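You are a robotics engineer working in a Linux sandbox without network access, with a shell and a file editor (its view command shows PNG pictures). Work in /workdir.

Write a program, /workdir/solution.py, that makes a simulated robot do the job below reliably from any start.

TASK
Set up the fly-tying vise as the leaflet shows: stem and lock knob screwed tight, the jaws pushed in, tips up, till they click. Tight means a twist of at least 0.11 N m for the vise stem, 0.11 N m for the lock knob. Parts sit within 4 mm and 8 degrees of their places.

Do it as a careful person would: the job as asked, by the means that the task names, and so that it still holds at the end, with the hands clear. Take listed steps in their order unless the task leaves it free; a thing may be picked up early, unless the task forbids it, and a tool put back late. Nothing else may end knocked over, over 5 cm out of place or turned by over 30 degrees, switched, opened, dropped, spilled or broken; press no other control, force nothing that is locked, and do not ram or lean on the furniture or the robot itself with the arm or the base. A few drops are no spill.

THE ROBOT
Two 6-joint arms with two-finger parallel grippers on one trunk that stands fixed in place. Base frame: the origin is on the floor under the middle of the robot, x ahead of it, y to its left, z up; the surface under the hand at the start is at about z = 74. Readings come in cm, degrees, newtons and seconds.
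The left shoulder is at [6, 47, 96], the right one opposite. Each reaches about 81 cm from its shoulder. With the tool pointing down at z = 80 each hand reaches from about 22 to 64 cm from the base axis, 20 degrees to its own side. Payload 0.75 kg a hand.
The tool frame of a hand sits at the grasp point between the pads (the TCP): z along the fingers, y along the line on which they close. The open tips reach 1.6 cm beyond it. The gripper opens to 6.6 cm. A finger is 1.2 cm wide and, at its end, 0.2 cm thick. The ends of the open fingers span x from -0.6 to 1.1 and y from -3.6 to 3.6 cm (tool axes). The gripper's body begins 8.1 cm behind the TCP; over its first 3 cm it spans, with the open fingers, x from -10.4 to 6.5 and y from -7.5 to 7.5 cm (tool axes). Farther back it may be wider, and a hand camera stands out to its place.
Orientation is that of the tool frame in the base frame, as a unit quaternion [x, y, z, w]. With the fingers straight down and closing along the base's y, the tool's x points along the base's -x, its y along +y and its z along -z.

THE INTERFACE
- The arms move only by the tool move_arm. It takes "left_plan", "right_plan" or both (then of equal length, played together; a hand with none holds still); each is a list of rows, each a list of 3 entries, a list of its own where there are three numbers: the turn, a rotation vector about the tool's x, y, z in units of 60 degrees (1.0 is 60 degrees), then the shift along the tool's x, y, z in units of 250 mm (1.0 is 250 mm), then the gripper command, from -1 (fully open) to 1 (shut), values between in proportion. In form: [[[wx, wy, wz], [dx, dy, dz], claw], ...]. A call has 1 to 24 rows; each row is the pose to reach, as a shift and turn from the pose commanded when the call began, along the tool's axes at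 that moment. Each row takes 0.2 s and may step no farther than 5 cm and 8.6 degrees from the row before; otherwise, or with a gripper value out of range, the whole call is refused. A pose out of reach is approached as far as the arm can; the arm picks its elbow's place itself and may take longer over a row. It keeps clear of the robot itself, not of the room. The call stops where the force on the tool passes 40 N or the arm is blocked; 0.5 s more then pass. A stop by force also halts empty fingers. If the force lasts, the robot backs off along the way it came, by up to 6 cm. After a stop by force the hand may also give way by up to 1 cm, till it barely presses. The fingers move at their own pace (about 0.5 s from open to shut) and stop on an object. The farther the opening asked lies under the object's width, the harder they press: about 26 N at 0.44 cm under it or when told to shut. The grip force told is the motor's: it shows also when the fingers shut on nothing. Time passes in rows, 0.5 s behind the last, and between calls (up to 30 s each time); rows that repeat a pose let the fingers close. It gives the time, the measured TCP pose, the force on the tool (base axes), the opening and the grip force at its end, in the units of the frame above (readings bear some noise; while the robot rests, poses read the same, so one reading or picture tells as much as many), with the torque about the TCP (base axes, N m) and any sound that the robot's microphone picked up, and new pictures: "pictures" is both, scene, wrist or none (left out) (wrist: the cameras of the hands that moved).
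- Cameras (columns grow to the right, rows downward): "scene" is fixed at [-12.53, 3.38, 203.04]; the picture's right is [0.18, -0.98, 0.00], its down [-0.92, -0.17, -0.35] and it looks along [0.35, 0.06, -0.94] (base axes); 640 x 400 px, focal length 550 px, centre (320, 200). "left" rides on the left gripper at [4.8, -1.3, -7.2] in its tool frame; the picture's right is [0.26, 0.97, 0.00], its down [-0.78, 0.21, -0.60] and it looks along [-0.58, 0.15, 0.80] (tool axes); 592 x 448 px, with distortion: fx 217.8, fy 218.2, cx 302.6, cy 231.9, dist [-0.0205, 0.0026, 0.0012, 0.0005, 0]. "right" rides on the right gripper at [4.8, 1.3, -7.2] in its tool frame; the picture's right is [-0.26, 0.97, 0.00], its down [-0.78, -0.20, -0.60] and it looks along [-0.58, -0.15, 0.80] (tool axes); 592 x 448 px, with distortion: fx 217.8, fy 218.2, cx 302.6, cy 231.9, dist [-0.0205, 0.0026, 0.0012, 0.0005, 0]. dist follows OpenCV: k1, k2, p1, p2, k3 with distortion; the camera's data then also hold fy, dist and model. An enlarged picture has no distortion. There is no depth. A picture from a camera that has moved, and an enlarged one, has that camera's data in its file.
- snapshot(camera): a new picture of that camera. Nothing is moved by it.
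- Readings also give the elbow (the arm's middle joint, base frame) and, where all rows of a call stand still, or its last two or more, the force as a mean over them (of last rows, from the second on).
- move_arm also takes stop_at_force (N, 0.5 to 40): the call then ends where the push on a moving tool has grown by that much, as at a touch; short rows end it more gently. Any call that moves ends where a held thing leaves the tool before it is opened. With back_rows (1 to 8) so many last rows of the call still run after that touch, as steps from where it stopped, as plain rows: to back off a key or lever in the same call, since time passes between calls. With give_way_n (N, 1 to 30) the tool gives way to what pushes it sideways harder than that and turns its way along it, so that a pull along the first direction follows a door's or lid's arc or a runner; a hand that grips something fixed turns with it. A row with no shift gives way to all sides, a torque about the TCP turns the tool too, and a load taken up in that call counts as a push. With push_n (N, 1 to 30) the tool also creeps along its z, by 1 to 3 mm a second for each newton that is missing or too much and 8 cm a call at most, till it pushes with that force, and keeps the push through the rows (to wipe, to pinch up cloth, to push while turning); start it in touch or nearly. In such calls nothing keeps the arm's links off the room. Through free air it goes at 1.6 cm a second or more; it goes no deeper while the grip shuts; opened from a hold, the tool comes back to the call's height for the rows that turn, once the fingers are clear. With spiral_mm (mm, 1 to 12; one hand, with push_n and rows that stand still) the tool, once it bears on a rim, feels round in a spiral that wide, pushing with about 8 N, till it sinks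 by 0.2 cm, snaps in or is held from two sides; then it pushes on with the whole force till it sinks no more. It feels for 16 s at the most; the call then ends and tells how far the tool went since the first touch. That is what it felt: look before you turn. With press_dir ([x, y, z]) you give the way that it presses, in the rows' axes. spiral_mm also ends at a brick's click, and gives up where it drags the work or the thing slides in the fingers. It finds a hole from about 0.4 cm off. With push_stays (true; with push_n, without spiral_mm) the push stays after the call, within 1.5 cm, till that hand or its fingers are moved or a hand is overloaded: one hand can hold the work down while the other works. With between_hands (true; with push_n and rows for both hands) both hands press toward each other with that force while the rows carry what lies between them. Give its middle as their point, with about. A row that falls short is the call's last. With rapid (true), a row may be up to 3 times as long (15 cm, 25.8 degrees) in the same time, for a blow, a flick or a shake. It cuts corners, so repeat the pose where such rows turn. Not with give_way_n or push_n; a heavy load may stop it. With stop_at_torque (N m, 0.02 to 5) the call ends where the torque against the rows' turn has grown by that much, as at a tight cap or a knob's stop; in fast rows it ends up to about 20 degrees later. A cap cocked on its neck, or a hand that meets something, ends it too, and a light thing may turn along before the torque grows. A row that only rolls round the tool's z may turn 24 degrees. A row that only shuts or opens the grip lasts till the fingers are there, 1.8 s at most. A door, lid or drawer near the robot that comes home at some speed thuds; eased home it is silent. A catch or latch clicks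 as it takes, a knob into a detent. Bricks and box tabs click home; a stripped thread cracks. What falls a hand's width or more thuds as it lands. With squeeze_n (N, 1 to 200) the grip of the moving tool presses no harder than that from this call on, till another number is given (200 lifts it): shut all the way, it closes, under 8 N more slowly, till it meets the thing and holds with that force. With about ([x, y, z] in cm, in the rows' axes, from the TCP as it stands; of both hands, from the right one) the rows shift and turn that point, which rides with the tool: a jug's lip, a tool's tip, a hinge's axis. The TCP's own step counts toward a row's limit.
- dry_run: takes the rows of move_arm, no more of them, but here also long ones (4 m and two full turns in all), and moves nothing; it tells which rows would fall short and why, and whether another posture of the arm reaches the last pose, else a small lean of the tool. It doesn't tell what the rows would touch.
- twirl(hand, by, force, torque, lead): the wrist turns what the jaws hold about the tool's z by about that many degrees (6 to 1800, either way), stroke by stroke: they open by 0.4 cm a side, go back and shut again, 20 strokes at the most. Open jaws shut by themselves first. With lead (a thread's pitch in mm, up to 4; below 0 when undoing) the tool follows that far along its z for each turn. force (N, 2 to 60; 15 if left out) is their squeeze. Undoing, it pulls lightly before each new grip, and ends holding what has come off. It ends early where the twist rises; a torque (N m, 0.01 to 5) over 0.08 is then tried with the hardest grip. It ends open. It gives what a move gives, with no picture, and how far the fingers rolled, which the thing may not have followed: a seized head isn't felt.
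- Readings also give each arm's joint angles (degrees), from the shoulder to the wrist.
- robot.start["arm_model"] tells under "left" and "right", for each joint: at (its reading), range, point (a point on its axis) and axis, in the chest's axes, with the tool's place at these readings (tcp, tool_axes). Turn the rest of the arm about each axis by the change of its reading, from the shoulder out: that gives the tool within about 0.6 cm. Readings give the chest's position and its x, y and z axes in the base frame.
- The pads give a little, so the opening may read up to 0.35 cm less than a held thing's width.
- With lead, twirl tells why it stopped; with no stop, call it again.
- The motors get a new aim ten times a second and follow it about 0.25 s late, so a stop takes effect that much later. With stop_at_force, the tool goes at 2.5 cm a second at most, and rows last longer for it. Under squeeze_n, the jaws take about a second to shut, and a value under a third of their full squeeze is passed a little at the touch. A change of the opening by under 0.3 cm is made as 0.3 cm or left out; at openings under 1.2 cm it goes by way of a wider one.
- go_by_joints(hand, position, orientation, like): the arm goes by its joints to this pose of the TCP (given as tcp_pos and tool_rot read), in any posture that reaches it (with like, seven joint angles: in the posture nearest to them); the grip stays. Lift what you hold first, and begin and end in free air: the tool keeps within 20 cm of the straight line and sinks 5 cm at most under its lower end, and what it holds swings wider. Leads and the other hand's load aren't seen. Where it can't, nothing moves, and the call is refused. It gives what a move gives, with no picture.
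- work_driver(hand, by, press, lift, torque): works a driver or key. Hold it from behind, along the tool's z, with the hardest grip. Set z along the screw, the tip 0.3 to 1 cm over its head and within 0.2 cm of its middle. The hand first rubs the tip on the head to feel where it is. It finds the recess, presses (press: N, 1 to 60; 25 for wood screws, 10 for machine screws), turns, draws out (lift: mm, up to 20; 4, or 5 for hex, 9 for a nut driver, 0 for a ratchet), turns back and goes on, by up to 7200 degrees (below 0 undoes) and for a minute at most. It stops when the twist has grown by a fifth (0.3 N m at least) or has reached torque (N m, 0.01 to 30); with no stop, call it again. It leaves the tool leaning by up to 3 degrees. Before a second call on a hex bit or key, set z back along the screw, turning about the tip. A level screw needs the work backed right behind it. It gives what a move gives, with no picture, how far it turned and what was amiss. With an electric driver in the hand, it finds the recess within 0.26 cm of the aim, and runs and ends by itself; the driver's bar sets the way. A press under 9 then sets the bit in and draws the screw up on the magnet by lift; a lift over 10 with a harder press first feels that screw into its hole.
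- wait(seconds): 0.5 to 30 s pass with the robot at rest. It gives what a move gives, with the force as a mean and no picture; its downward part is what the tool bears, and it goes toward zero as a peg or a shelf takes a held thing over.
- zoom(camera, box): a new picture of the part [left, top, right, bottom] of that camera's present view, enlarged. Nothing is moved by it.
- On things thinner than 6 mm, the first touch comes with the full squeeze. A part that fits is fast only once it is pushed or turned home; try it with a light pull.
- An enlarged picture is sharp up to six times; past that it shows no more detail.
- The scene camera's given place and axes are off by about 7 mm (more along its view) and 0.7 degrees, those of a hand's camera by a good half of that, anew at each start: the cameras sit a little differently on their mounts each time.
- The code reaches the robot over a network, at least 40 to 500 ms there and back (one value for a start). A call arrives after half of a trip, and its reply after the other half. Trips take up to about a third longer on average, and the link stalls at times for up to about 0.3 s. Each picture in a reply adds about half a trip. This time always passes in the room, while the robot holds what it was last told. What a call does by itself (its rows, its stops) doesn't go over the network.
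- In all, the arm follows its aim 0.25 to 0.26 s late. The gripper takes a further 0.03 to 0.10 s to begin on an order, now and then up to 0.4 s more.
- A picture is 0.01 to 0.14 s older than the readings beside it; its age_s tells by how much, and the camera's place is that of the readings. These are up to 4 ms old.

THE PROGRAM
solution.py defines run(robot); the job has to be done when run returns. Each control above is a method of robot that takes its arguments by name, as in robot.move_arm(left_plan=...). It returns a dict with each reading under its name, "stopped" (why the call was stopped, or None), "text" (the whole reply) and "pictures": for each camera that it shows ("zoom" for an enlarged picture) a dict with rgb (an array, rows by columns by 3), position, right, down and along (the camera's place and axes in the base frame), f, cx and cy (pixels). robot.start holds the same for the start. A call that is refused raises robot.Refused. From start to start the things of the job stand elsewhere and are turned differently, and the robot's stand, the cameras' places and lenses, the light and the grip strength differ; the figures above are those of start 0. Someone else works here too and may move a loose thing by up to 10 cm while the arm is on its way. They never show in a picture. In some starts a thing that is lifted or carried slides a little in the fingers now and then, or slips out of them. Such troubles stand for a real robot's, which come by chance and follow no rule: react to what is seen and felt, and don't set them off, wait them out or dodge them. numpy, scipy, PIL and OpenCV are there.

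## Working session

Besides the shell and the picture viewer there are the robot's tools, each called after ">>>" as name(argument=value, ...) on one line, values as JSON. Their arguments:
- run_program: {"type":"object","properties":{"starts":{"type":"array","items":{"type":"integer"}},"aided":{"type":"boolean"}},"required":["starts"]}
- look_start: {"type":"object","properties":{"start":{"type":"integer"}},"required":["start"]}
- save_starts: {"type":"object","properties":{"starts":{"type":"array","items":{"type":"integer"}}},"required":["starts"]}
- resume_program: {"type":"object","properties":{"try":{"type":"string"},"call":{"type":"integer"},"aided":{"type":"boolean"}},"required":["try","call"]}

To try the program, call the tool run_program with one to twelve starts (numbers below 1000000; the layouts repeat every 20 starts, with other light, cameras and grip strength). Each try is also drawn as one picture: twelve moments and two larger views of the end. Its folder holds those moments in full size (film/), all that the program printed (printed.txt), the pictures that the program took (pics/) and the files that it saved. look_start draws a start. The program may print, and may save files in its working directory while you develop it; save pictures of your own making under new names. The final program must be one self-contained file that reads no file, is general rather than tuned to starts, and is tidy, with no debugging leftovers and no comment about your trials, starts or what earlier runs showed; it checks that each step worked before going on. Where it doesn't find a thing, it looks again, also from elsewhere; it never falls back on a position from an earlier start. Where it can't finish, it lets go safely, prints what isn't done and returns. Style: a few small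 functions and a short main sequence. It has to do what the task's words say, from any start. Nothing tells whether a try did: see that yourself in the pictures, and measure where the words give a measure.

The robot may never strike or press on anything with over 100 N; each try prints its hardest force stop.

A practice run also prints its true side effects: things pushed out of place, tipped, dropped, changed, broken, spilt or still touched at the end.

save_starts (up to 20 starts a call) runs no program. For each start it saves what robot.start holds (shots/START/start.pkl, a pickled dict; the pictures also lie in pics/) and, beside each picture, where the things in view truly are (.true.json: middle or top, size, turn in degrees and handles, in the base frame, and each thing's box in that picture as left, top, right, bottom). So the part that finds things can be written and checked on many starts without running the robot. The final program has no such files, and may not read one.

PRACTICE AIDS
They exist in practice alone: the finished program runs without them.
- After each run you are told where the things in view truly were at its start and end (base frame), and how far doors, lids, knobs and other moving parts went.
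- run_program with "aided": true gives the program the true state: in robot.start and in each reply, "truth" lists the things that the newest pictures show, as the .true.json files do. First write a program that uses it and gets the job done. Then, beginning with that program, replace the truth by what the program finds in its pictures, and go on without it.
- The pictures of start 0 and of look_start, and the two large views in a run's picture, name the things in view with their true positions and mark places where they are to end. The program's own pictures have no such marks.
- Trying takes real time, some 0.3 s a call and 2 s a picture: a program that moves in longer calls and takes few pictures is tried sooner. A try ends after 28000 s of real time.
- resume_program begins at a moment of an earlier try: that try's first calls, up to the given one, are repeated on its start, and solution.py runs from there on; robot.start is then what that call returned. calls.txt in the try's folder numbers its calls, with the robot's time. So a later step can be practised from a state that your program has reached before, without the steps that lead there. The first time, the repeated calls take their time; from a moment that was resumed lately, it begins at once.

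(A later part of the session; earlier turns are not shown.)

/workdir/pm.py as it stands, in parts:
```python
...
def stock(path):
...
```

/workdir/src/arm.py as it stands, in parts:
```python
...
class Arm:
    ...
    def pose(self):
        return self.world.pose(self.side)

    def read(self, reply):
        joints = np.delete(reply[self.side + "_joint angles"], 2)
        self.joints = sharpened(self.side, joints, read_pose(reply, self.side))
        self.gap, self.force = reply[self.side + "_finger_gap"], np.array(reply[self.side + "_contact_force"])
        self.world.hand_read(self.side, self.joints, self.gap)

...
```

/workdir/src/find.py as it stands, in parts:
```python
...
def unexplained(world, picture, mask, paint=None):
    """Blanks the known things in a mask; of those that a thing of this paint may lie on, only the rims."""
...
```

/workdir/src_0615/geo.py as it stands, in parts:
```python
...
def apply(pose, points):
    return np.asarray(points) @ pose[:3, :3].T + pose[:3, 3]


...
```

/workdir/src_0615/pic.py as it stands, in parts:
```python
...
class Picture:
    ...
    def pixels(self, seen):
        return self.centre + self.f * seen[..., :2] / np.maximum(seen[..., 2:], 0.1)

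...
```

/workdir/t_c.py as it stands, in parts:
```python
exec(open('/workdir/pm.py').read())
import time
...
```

>>> run_program(starts=[54,55,56,57,58,59,64,65], aided=true)

```text
start 54: the program ran to its end; ended at 947 s after 526 calls; force stops 0; side effects: none; picture: runs/043_start54/film.png
truly, at the start (base frame, cm): vise pedestal middle [47.9, 12.7, 75.4], turned -153.0 degrees; clippings dish middle [58.9, 40.0, 75.0], turned -42.0 degrees; spacer sleeve middle [48.0, -0.4, 78.0], turned -150.0 degrees; bobbin cradle middle [36.9, 37.4, 77.2], turned -88.0 degrees; rotary head middle [41.3, -7.0, 75.9], turned 90.0 degrees; vise stem middle [50.3, -13.0, 83.8], turned -75.0 degrees; lock knob middle [42.4, -13.8, 75.5], turned -58.0 degrees; vise jaws middle [49.1, 37.2, 77.2], turned 83.0 degrees; vise stem board middle [45.2, -9.2, 75.0], turned -75.0 degrees; vise jaws board middle [43.1, 37.6, 74.9], turned -88.0 degrees; leaflet middle [71.2, 10.7, 87.3], turned -95.0 degrees
truly, at the end (base frame, cm): vise pedestal middle [47.9, 12.7, 75.4], turned -153.0 degrees; clippings dish middle [58.9, 40.0, 75.0], turned -42.0 degrees; spacer sleeve middle [48.4, -0.7, 78.0], turned -148.0 degrees; bobbin cradle middle [36.9, 37.4, 77.2], turned -88.0 degrees; rotary head middle [41.3, -7.0, 75.9], turned 94.0 degrees; vise stem middle [48.6, 1.8, 75.4], turned -41.0 degrees; lock knob middle [42.4, -13.8, 75.5], turned -58.0 degrees; vise jaws middle [49.1, 37.2, 77.2], turned 83.0 degrees; vise jaws board middle [43.1, 37.6, 74.9], turned -88.0 degrees
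TROUBLE dropped
TROUBLE not found: stem
TROUBLE not found: stem
TROUBLE not found: stem
TROUBLE not found: stem
TROUBLE not found: stem
TROUBLE not found: stem
TROUBLE there is no way to take the stem
TROUBLE not found: stem
Stopped: not found: stem. Not done: stem, dish, sleeve, cradle, head, knob, jaws.
wall 1091 cpu 285

start 55: the program ran to its end; ended at 769 s after 507 calls; force stops 0; side effects: none; picture: runs/043_start55/film.png
truly, at the start (base frame, cm): vise pedestal middle [41.3, 9.4, 75.4], turned -31.0 degrees; clippings dish middle [37.7, 33.6, 75.8], turned -97.0 degrees; spacer sleeve middle [43.9, -8.9, 78.0], turned -92.0 degrees; bobbin cradle middle [31.5, 32.7, 77.2], turned -97.0 degrees; rotary head middle [36.2, -10.5, 75.9], turned 71.0 degrees; vise stem middle [43.1, -18.9, 83.8], turned -92.0 degrees; lock knob middle [34.8, -24.4, 75.2], turned -6.0 degrees; vise jaws middle [43.5, 30.5, 77.2], turned 74.0 degrees; vise stem board middle [39.3, -13.8, 75.0], turned -92.0 degrees; vise jaws board middle [37.7, 31.9, 74.9], turned -97.0 degrees; leaflet middle [65.3, 10.7, 87.3], turned -100.0 degrees
truly, at the end (base frame, cm): vise pedestal middle [41.3, 9.4, 75.4], turned -31.0 degrees; clippings dish middle [37.7, 33.6, 75.8], turned -97.0 degrees; spacer sleeve middle [43.8, -9.0, 78.0], turned -92.0 degrees; bobbin cradle middle [31.5, 32.7, 77.2], turned -97.0 degrees; rotary head middle [36.1, -10.6, 75.9], turned 81.0 degrees; vise stem middle [24.3, -28.9, 74.8], turned -155.0 degrees; lock knob middle [34.8, -24.4, 75.2], turned -6.0 degrees; vise jaws middle [43.5, 30.5, 77.2], turned 74.0 degrees; vise jaws board middle [37.7, 31.9, 74.9], turned -97.0 degrees
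TROUBLE dropped
TROUBLE not found: stem
TROUBLE the right arm was stopped: stopped in row 4 (right hand): the held thing left the tool; the commanded pose is now the measured one
TROUBLE not found: stem
TROUBLE not found: stem
TROUBLE not found: stem
TROUBLE not found: stem
TROUBLE not found: stem
TROUBLE not found: stem
Stopped: not found: stem. Not done: stem, dish, sleeve, cradle, head, knob, jaws.
wall 946 cpu 204

start 56: the program ran to its end; ended at 826 s after 400 calls; force stops 0; side effects: vise stem is still touched; picture: runs/043_start56/film.png
truly, at the start (base frame, cm): vise pedestal middle [45.1, 11.5, 75.4], turned 19.0 degrees; clippings dish middle [41.6, 38.3, 75.8], turned -125.0 degrees; spacer sleeve middle [42.9, -15.2, 78.0], turned -6.0 degrees; bobbin cradle middle [55.7, 46.9, 76.1], turned -81.0 degrees; rotary head middle [40.6, -7.2, 75.9], turned 77.0 degrees; vise stem middle [47.9, -15.2, 83.8], turned -89.0 degrees; lock knob middle [49.8, 0.8, 74.7], turned -19.0 degrees; vise jaws middle [45.4, 32.8, 77.2], turned 37.0 degrees; vise stem board middle [43.8, -10.3, 75.0], turned -89.0 degrees; vise jaws board middle [40.8, 36.7, 74.9], turned -125.0 degrees
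truly, at the end (base frame, cm): vise pedestal middle [45.1, 11.5, 75.4], turned 19.0 degrees; clippings dish middle [41.6, 38.3, 75.8], turned -125.0 degrees; spacer sleeve middle [42.9, -15.2, 78.0], turned -6.0 degrees; bobbin cradle middle [55.7, 46.9, 76.1], turned -81.0 degrees; rotary head middle [40.6, -7.2, 75.9], turned 88.0 degrees; vise stem middle [48.9, 12.8, 88.0], turned -104.0 degrees; lock knob middle [49.8, 0.8, 74.7], turned -19.0 degrees; vise jaws middle [45.4, 32.8, 77.2], turned 37.0 degrees; vise stem board middle [43.8, -10.3, 75.0], turned -89.0 degrees; leaflet middle [68.3, 5.0, 87.3], turned -83.0 degrees; vise jaws board middle [40.8, 36.7, 74.9], turned -125.0 degrees
TROUBLE dropped
TROUBLE there is no way to take the stem
TROUBLE there is no way to take the stem
TROUBLE not found: stem
TROUBLE there is no way to take the stem
TROUBLE there is no way to take the stem
TROUBLE there is no way to take the stem
Traceback (most recent call last):
  File "solution.py", line 2101, in run
    try: _run(Logged(robot))
         ~~~~^^^^^^^^^^^^^^^
  File "solution.py", line 2090, in run
    _run0(robot)
    ~~~~~^^^^^^^
  File "solution.py", line 1979, in run
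    install(arms, name)
    ~~~~~~~^^^^^^^^^^^^
  File "solution.py", line 2095, in install
    return _install(arms,name)
  File "solution.py", line 1933, in install
    if advance(arms, name):
       ~~~~~~~^^^^^^^^^^^^
  File "solution.py", line 1909, in advance
    set_in(arms[where == "right"], name)
    ~~~~~~^^^^^^^^^^^^^^^^^^^^^^^^^^^^^^
  File "solution.py", line 1707, in set_in
    world, short, names = arm.world, carry(arm, name), dict.fromkeys([name, MATES[name], "pedestal"])
                                     ~~~~~^^^^^^^^^^^
  File "solution.py", line 1697, in carry
    find_in_hand(arm, name)
    ~~~~~~~~~~~~^^^^^^^^^^^
  File "solution.py", line 1452, in find_in_hand
    arm.other.look(at=middle, margin=5 + SIZES[name] / 2)
    ~~~~~~~~~~~~~~^^^^^^^^^^^^^^^^^^^^^^^^^^^^^^^^^^^^^^^
TypeError: look() missing 1 required positional argument: 'name'
wall 1059 cpu 307

start 57: the program ran to its end; ended at 256 s after 152 calls; force stops 0; side effects: none; picture: runs/043_start57/film.png
truly, at the start (base frame, cm): vise pedestal middle [36.3, 16.0, 75.4], turned -178.0 degrees; clippings dish middle [53.7, 48.2, 75.0], turned 66.0 degrees; spacer sleeve middle [44.9, 4.7, 78.0], turned -106.0 degrees; bobbin cradle middle [34.9, 43.8, 76.9], turned -171.0 degrees; rotary head middle [36.0, 0.1, 75.9], turned 69.0 degrees; vise stem middle [42.7, -8.4, 83.8], turned -93.0 degrees; lock knob middle [37.5, -10.9, 75.5], turned -93.0 degrees; vise jaws middle [43.9, 41.8, 77.2], turned 77.0 degrees; vise stem board middle [38.9, -3.2, 75.0], turned -93.0 degrees; leaflet middle [66.0, 11.9, 87.3], turned -76.0 degrees; vise jaws board middle [38.0, 42.9, 74.9], turned -95.0 degrees
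truly, at the end (base frame, cm): vise pedestal middle [36.2, 15.9, 75.4], turned -178.0 degrees; clippings dish middle [53.7, 48.2, 75.0], turned 66.0 degrees; spacer sleeve middle [44.9, 4.7, 78.0], turned -106.0 degrees; bobbin cradle middle [34.9, 43.8, 76.9], turned -171.0 degrees; rotary head middle [36.0, 0.1, 75.9], turned 79.0 degrees; vise stem middle [32.2, 15.8, 84.6], turned 2.0 degrees; lock knob middle [37.5, -10.9, 75.5], turned -93.0 degrees; vise jaws middle [43.9, 41.8, 77.2], turned 77.0 degrees; vise jaws board middle [38.0, 42.9, 74.9], turned -95.0 degrees
TROUBLE dropped
Stopped: enough. Not done: dish, sleeve, cradle, head, knob, jaws.
wall 317 cpu 50

start 58: the program ran to its end; ended at 814 s after 578 calls; force stops 0; side effects: none; picture: runs/043_start58/film.png
truly, at the start (base frame, cm): vise pedestal middle [42.7, 1.1, 75.4], turned -178.0 degrees; clippings dish middle [41.1, 28.3, 75.8], turned -90.0 degrees; spacer sleeve middle [50.2, -11.7, 78.0], turned 12.0 degrees; bobbin cradle middle [41.5, 14.1, 76.5], turned 144.0 degrees; rotary head middle [43.2, -16.5, 75.9], turned 75.0 degrees; vise stem middle [50.1, -24.9, 83.8], turned -92.0 degrees; lock knob middle [39.8, -24.0, 75.5], turned -17.0 degrees; vise jaws middle [47.3, 26.0, 77.2], turned 75.0 degrees; vise jaws board middle [41.3, 26.5, 74.9], turned -90.0 degrees; leaflet middle [65.8, 6.6, 87.3], turned -90.0 degrees; vise stem board middle [46.2, -19.8, 75.0], turned -92.0 degrees
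truly, at the end (base frame, cm): vise pedestal middle [41.6, 2.6, 75.4], turned -179.0 degrees; clippings dish middle [41.1, 28.3, 75.8], turned -90.0 degrees; spacer sleeve middle [50.2, -11.7, 78.0], turned 12.0 degrees; bobbin cradle middle [41.6, 14.3, 76.5], turned 144.0 degrees; rotary head middle [43.2, -16.5, 75.9], turned 85.0 degrees; vise stem middle [40.2, 9.5, 76.3], turned 19.0 degrees; lock knob middle [39.8, -24.0, 75.5], turned -17.0 degrees; vise jaws middle [47.3, 26.0, 77.2], turned 79.0 degrees; vise jaws board middle [41.3, 26.5, 74.9], turned -90.0 degrees; vise stem board middle [46.3, -19.8, 75.0], turned -92.0 degrees
TROUBLE dropped
TROUBLE not found: stem
TROUBLE not found: stem
TROUBLE not found: stem
TROUBLE not found: stem
TROUBLE not found: stem
TROUBLE not found: stem
TROUBLE not found: stem
TROUBLE not found: stem
Stopped: not found: stem. Not done: stem, dish, sleeve, cradle, head, knob, jaws.
wall 1048 cpu 255

start 59: the program ran to its end; ended at 799 s after 539 calls; force stops 0; side effects: none; picture: runs/043_start59/film.png
truly, at the start (base frame, cm): vise pedestal middle [41.1, 16.8, 75.4], turned -89.0 degrees; clippings dish middle [40.3, 41.9, 75.8], turned -105.0 degrees; spacer sleeve middle [29.8, 1.6, 77.2], turned 3.0 degrees; bobbin cradle middle [34.1, 41.8, 77.2], turned -105.0 degrees; rotary head middle [41.2, -1.5, 75.9], turned 59.0 degrees; vise stem middle [45.1, -11.6, 83.8], turned -110.0 degrees; lock knob middle [33.5, -11.4, 75.5], turned -157.0 degrees; vise jaws middle [45.7, 38.0, 77.2], turned 66.0 degrees; vise jaws board middle [40.0, 40.1, 74.9], turned -105.0 degrees; leaflet middle [65.9, 25.0, 87.3], turned -88.0 degrees; vise stem board middle [43.0, -5.5, 75.0], turned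 -110.0 degrees
truly, at the end (base frame, cm): vise pedestal middle [41.1, 16.8, 75.4], turned -89.0 degrees; clippings dish middle [40.3, 41.9, 75.8], turned -105.0 degrees; spacer sleeve middle [29.8, 1.6, 77.2], turned 3.0 degrees; bobbin cradle middle [34.1, 41.8, 77.2], turned -105.0 degrees; rotary head middle [39.8, -2.3, 75.9], turned 80.0 degrees; vise stem middle [47.9, -4.5, 75.6], turned -28.0 degrees; lock knob middle [33.6, -11.4, 75.5], turned -156.0 degrees; vise jaws middle [45.7, 38.0, 77.2], turned 66.0 degrees; vise jaws board middle [40.0, 40.1, 74.9], turned -105.0 degrees
TROUBLE dropped
TROUBLE not found: stem
TROUBLE not found: stem
TROUBLE not found: stem
TROUBLE not found: stem
TROUBLE not found: stem
TROUBLE not found: stem
TROUBLE not found: stem
TROUBLE not found: stem
Stopped: not found: stem. Not done: stem, dish, sleeve, cradle, head, knob, jaws.
wall 1011 cpu 242

start 64: the program ran to its end; ended at 601 s after 323 calls; force stops 0; side effects: none; picture: runs/043_start64/film.png
truly, at the start (base frame, cm): vise pedestal middle [40.6, 4.7, 75.4], turned 167.0 degrees; clippings dish middle [42.6, 31.1, 75.8], turned -61.0 degrees; spacer sleeve middle [32.1, -6.3, 74.9], turned -92.0 degrees; bobbin cradle middle [38.2, 26.7, 77.2], turned -61.0 degrees; rotary head middle [40.9, -11.3, 75.9], turned 76.0 degrees; vise stem middle [48.0, -19.5, 83.8], turned -90.0 degrees; lock knob middle [39.0, -24.5, 75.0], turned 75.0 degrees; vise jaws middle [49.1, 32.1, 77.2], turned 110.0 degrees; vise stem board middle [44.0, -14.5, 75.0], turned -90.0 degrees; vise jaws board middle [43.6, 29.7, 74.9], turned -61.0 degrees; leaflet middle [71.0, 0.0, 87.3], turned -89.0 degrees
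truly, at the end (base frame, cm): vise pedestal middle [40.6, 4.7, 75.4], turned 167.0 degrees; clippings dish middle [42.6, 31.1, 75.8], turned -61.0 degrees; spacer sleeve middle [32.1, -6.3, 74.9], turned -92.0 degrees; bobbin cradle middle [38.2, 26.7, 77.2], turned -61.0 degrees; rotary head middle [40.8, -11.4, 75.9], turned 86.0 degrees; vise stem middle [40.4, 13.1, 75.7], turned -140.0 degrees; lock knob middle [39.0, -24.6, 75.0], turned 77.0 degrees; vise jaws middle [49.1, 32.1, 77.2], turned 110.0 degrees; vise jaws board middle [43.6, 29.7, 74.9], turned -61.0 degrees
TROUBLE dropped
TROUBLE there is no way to take the stem
TROUBLE not found: stem
TROUBLE there is no way to take the stem
TROUBLE there is no way to take the stem
TROUBLE there is no way to take the stem
TROUBLE there is no way to take the stem
TROUBLE there is no way to take the stem
TROUBLE there is no way to take the stem
Stopped: there is no way to take the stem. Not done: stem, dish, sleeve, cradle, head, knob, jaws.
wall 900 cpu 272

start 65: the program ran to its end; ended at 972 s after 538 calls; force stops 0; side effects: none; picture: runs/043_start65/film.png
truly, at the start (base frame, cm): vise pedestal middle [45.2, 12.2, 75.4], turned -1.0 degrees; clippings dish middle [44.3, 41.1, 75.8], turned -80.0 degrees; spacer sleeve middle [51.3, -1.2, 78.0], turned -99.0 degrees; bobbin cradle middle [38.7, 38.4, 77.2], turned -80.0 degrees; rotary head middle [40.9, -6.3, 75.9], turned 71.0 degrees; vise stem middle [48.0, -14.5, 83.8], turned -90.0 degrees; lock knob middle [41.1, -19.5, 74.9], turned 84.0 degrees; vise jaws middle [50.9, 39.9, 77.2], turned 91.0 degrees; vise stem board middle [44.0, -9.5, 75.0], turned -90.0 degrees; vise jaws board middle [44.8, 39.4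, 74.9], turned -80.0 degrees; leaflet middle [68.1, 4.5, 87.3], turned -92.0 degrees
truly, at the end (base frame, cm): vise pedestal middle [44.7, 12.9, 75.4], turned 3.0 degrees; clippings dish middle [44.3, 41.1, 75.8], turned -80.0 degrees; spacer sleeve middle [51.3, -1.2, 78.0], turned -99.0 degrees; bobbin cradle middle [38.7, 38.4, 77.2], turned -80.0 degrees; rotary head middle [40.9, -6.4, 75.9], turned 80.0 degrees; vise stem middle [48.7, 13.1, 84.6], turned -174.0 degrees; lock knob middle [41.1, -19.5, 74.9], turned 84.0 degrees; vise jaws middle [50.9, 39.9, 77.2], turned 91.0 degrees; vise jaws board middle [44.8, 39.4, 74.9], turned -80.0 degrees
TROUBLE dropped
TROUBLE there is no way to take the stem
TROUBLE not found: stem
TROUBLE not found: stem
TROUBLE not found: stem
TROUBLE not found: stem
Stopped: enough. Not done: dish, sleeve, cradle, head, knob, jaws.
wall 1070 cpu 254
```

```bash
cd /workdir; nproc; for s in 54 55 56 58 59 64 65; do echo "== $s"; grep -E "DROP |discover stem|plan stem|aside|TROUBLE" runs/043_start$s/log.txt | sed -n '3,9p' | sed 's/array//' | cut -c1-230; ls runs/043_start$s | grep '^S' | tr '\n' ' '; echo; done
```

```text
2
== 54
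[18 20s] discover stem [0.59, -0.16, -0.12, -0.07, -0.08, 0.0] ('table', ([ 50.71, -14.28,  75.02,  -0.  ,  -0.26,  12.52])) {'stem': ([50.3, -13.0, 83.8], -75.0, 0)}
[20 50s] plan stem right 1.16 [ 0.11 -0.06  6.65] tilt 50
[32 73s] DROP stem [46.23 10.78 86.48]
[35 76s] TROUBLE dropped
[42 88s] discover stem [-0.5] ('pedestal', ([45.45, 10.06, 76.27, -0.  ,  0.  , 21.15])) {'stem': ([48.6, 1.8, 75.4], -41.0, 88)}
[47 96s] discover stem [-0.49] ('pedestal', ([45.29, 10.05, 76.26, -0.  ,  0.  , 21.54])) {'stem': ([48.6, 1.8, 75.4], -41.0, 88)}
[52 106s] discover stem [-0.5] ('pedestal', ([45.37,  9.98, 76.27, -0.  ,  0.  , 21.36])) {'stem': ([48.6, 1.8, 75.4], -41.0, 88)}
S018.pkl S060.pkl S080.pkl S100.pkl S120.pkl S142.pkl S162.pkl S183.pkl S205.pkl S225.pkl S245.pkl S267.pkl S287.pkl S307.pkl S329.pkl S349.pkl S369.pkl S391.pkl S411.pkl S431.pkl S453.pkl S463.pkl S483.pkl S503.pkl S523.pkl 
== 55
[18 17s] discover stem [0.37, 0.0, -0.09, 0.0, 0.0, -0.12] ('table', ([ 43.2 , -18.33,  74.94,   0.08,  -0.35,   0.55])) {'stem': ([43.1, -18.9, 83.8], -92.0, 0)}
[20 38s] plan stem right 0.82 [-0.04  0.16  6.61] tilt 34
[30 55s] DROP stem [44.36  8.12 79.75]
[33 58s] TROUBLE dropped
[40 69s] discover stem [-0.5] ('pedestal', ([ 44.42,   7.76,  76.28,   0.  ,  -0.  , 144.46])) {'stem': ([42.9, -6.5, 101.4], -106.0, 14)}
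[45 78s] discover stem [-0.5] ('pedestal', ([ 44.5 ,   7.59,  76.26,   0.  ,  -0.  , 144.45])) {'stem': ([39.4, -5.1, 105.2], -118.0, 3)}
[50 87s] discover stem [-0.45] ('pedestal', ([ 44.62,   7.49,  76.28,   0.  ,  -0.  , 144.51])) {'stem': ([42.6, -14.3, 101.6], -111.0, 14)}
S018.pkl S058.pkl S078.pkl S098.pkl S118.pkl S153.pkl S173.pkl S193.pkl S215.pkl S235.pkl S255.pkl S277.pkl S297.pkl S317.pkl S339.pkl S359.pkl S379.pkl S402.pkl S422.pkl S442.pkl S464.pkl S484.pkl S504.pkl 
== 56
[18 22s] discover stem [0.37, -0.22, -0.24, -0.12, -0.07, -0.16] ('table', ([ 47.81, -15.05,  74.85,  -0.09,  -0.  ,   0.99])) {'stem': ([47.9, -15.2, 83.8], -89.0, 0)}
[60 116s] plan stem right 1.71 [-0.28  0.16  8.93] tilt 58
[71 137s] DROP stem [40.8   2.03 84.64]
[74 141s] TROUBLE dropped
[85 159s] discover stem [-0.09, -0.05, -0.03, -0.01, -0.1, -0.06, -0.64] ('table', ([ 44.56,  21.6 ,  76.66,  74.43,  68.3 , -71.88])) {'stem': ([44.6, 12.9, 76.4], -5.0, 93)}
[105 190s] discover stem [-0.07, 0.02, -0.24, -0.02, -0.07, -0.03, -0.99] ('table', ([ 59.03,   1.21,  74.98,  63.49,  74.41, -62.72])) {'stem': ([44.6, 12.9, 76.4], -5.0, 93)}
[125 226s] discover stem [-0.1, 0.31, -0.19, -0.09, -0.11, -0.05, -0.95] ('table', ([ 61.45, -16.29,  74.9 , -74.46,  66.84,  74.23])) {'stem': ([44.6, 12.9, 76.4], -5.0, 93)}
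S018.pkl S038.pkl S058.pkl S085.pkl S105.pkl S125.pkl S135.pkl S155.pkl S175.pkl S186.pkl S207.pkl S227.pkl S247.pkl S269.pkl S289.pkl S299.pkl S319.pkl S329.pkl S349.pkl S369.pkl S379.pkl 
== 58
[18 15s] discover stem [0.12, 0.2, -0.0, -0.09, -0.09, -0.08] ('table', ([ 50.54, -24.48,  74.67,   0.31,  -0.4 ,  -1.22])) {'stem': ([50.1, -24.9, 83.8], -92.0, 0)}
[35 64s] plan stem right 0.55 [0.   0.17 6.61] tilt 34
[45 77s] DROP stem [39.84  0.05 78.98]
[48 80s] TROUBLE dropped
[55 91s] discover stem [-0.5] ('pedestal', ([37.63,  2.66, 76.25, -0.  ,  0.  , -2.44])) {'stem': ([40.2, 9.5, 76.3], 19.0, 93)}
[60 99s] discover stem [-0.5] ('pedestal', ([37.67,  2.87, 76.27, -0.  ,  0.  , -2.66])) {'stem': ([40.2, 9.5, 76.3], 19.0, 93)}
[65 108s] discover stem [-0.5] ('pedestal', ([37.58,  2.77, 76.28, -0.  ,  0.  , -2.5 ])) {'stem': ([40.2, 9.5, 76.3], 19.0, 93)}
S018.pkl S073.pkl S093.pkl S113.pkl S134.pkl S156.pkl S176.pkl S197.pkl S219.pkl S239.pkl S260.pkl S282.pkl S302.pkl S323.pkl S345.pkl S365.pkl S386.pkl S408.pkl S428.pkl S449.pkl S471.pkl S491.pkl S512.pkl S534.pkl S554.pkl S575.pkl 
== 59
[18 16s] discover stem [0.39, 0.0, -0.16, 0.0, 0.0, 0.0] ('table', ([ 45.22, -11.37,  75.07,   0.32,  -0.7 ,  -8.71])) {'stem': ([45.1, -11.6, 83.8], -110.0, 0)}
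[20 48s] plan stem right 1.15 [0.13 0.   6.65] tilt 50
[30 63s] DROP stem [39.58 -2.51 85.01]
[33 65s] TROUBLE dropped
[41 73s] discover stem [-0.09, -0.06, -0.0, -0.1, -0.11, -0.04, -0.33] ('table', ([ 77.89, -21.73,  74.91,  70.77,  70.19, -69.34])) {'stem': ([47.9, -4.5, 75.6], -28.0, 92)}
[61 100s] discover stem [0.01, 0.0, -0.15, 0.0, -0.03, -0.25, -0.85] ('table', ([ 17.89,  26.24,  75.14,  69.12,  72.46, -65.67])) {'stem': ([47.9, -4.5, 75.6], -28.0, 92)}
[81 131s] discover stem [-0.14, 0.1, -0.02, -0.12, -0.02, 0.06, -0.78] ('table', ([ 18.95,   4.64,  75.23, -71.96,  70.14,  69.3 ])) {'stem': ([47.9, -4.5, 75.6], -28.0, 92)}
S018.pkl S041.pkl S061.pkl S081.pkl S101.pkl S123.pkl S143.pkl S163.pkl S185.pkl S205.pkl S225.pkl S247.pkl S267.pkl S287.pkl S309.pkl S329.pkl S349.pkl S371.pkl S391.pkl S412.pkl S434.pkl S454.pkl S474.pkl S496.pkl S516.pkl S536.pkl 
== 64
[18 17s] discover stem [0.26, 0.22, -0.09, -0.09, -0.3, -0.13] ('table', ([ 48.55, -18.91,  74.96,   0.36,  -0.14,  -1.27])) {'stem': ([48.0, -19.5, 83.8], -90.0, 0)}
[20 46s] plan stem right 0.63 [-0.04  0.16  6.61] tilt 34
[30 61s] DROP stem [39.44  2.69 78.89]
[33 64s] TROUBLE dropped
[43 79s] discover stem [-0.0, -0.02, -0.01, -0.04, -0.14, -0.25, -0.74] ('table', ([ 42.58,  12.33,  75.24, -92.58,  53.45,  89.41])) {'stem': ([40.4, 13.1, 75.7], -140.0, 99)}
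[63 103s] discover stem [-0.05, -0.08, 0.27, -0.05, -0.01, -0.02, -0.74] ('table', ([ 62.89, -21.41,  75.01, -70.24,  70.37,  69.55])) {'stem': ([40.4, 13.1, 75.7], -140.0, 99)}
[65 114s] TROUBLE there is no way to take the stem
S018.pkl S043.pkl S063.pkl S075.pkl S095.pkl S115.pkl S135.pkl S158.pkl S173.pkl S193.pkl S205.pkl S226.pkl S236.pkl S256.pkl S266.pkl S286.pkl S297.pkl S318.pkl 
== 65
[18 20s] discover stem [0.52, -0.17, -0.06, -0.07, -0.11, -0.14] ('table', ([ 48.99, -13.93,  74.89,   0.04,  -0.1 ,   1.04])) {'stem': ([48.0, -14.5, 83.8], -90.0, 0)}
[35 80s] plan stem right 1.81 [-0.31  0.08  8.93] tilt 58
[45 98s] DROP stem [48.38 12.46 85.31]
[48 101s] TROUBLE dropped
[55 112s] discover stem [-0.5] ('pedestal', ([ 49.35,  13.38,  76.22,  -0.  ,   0.  , 178.2 ])) {'stem': ([36.5, 4.4, 75.7], 126.0, 99)}
[60 121s] discover stem [-0.5] ('pedestal', ([ 49.4 ,  13.44,  76.24,  -0.  ,   0.  , 177.87])) {'stem': ([36.5, 4.4, 75.7], 126.0, 99)}
[65 131s] discover stem [-0.5] ('pedestal', ([ 49.48,  13.35,  76.24,  -0.  ,   0.  , 178.04])) {'stem': ([36.5, 4.4, 75.7], 126.0, 99)}
S018.pkl S074.pkl S094.pkl S114.pkl S124.pkl S144.pkl S164.pkl S184.pkl S206.pkl S226.pkl S247.pkl S269.pkl S289.pkl S309.pkl S331.pkl S351.pkl S371.pkl S393.pkl S413.pkl S433.pkl 
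```

```bash
cd /workdir; cat > t_v.py <<'E'
exec(open('/workdir/pm.py').read())
PAL=np.array([(0,0,0),(230,200,120),(255,60,0),(0,0,255),(0,150,0),(0,0,0),(255,255,255),(140,70,20)],np.uint8)
ims=[]
for f in sys.argv[1:]:
    W,P,on,T=stock(f); c=np.array(T['stem'][0])
    def px(p): return p.pixels(apply(inv(W.pose(p.eye)),c))
    best=sorted(P,key=lambda p:norm(px(p)-[300,150]))[:2]
    for p in best:
        u=np.clip(px(p).astype(int),[90,90],p.size-90); s=(slice(u[1]-90,u[1]+90),slice(u[0]-90,u[0]+90))
        e=np.repeat((p.distances.min(0)==0)[...,None],3,2).astype(np.uint8)*255
        m=unexplained(W,p,p.distances.min(0)==0); e[m>0]=(255,0,0)
        ims.append(cv2.resize(np.vstack([p.rgb[s],e[s]]),None,fx=1.5,fy=1.5,interpolation=cv2.INTER_CUBIC))
Image.fromarray(np.vstack([np.hstack(ims[:len(ims)//2]),np.hstack(ims[len(ims)//2:])])).save('s1.jpg',quality=90)
E
export OMP_NUM_THREADS=1 OPENBLAS_NUM_THREADS=1; timeout 200 python3 t_v.py runs/043_start54/S080.pkl runs/043_start56/S105.pkl runs/043_start58/S093.pkl runs/043_start59/S061.pkl runs/043_start64/S063.pkl runs/043_start65/S094.pkl
```

```text
(no output)
```

View /workdir/s1.jpg

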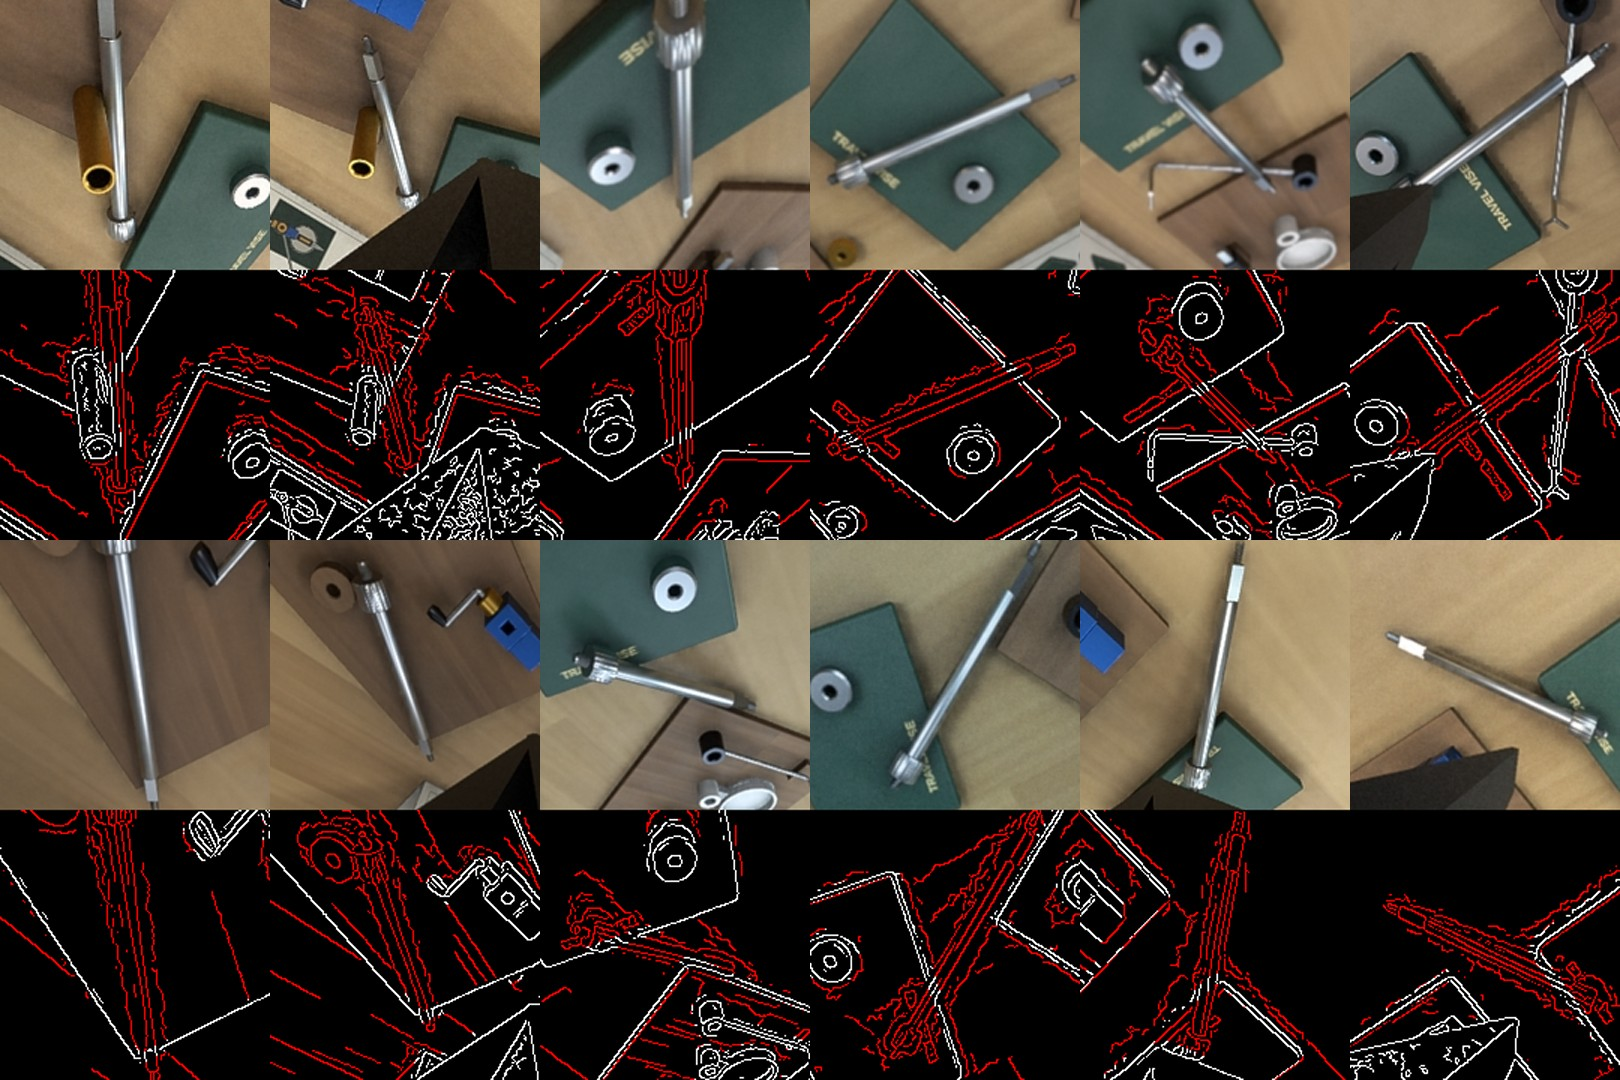

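```bash
cd /workdir; sed -i 's/np.vstack(\[p.rgb\[s\],e\[s\]\])/np.vstack([p.rgb[s],PAL[p.paints][s]])/' t_v.py; export OMP_NUM_THREADS=1 OPENBLAS_NUM_THREADS=1; timeout 200 python3 t_v.py runs/043_start54/S080.pkl runs/043_start56/S105.pkl runs/043_start58/S093.pkl runs/043_start59/S061.pkl runs/043_start64/S063.pkl runs/043_start65/S094.pkl
```

```text
(no output)
```

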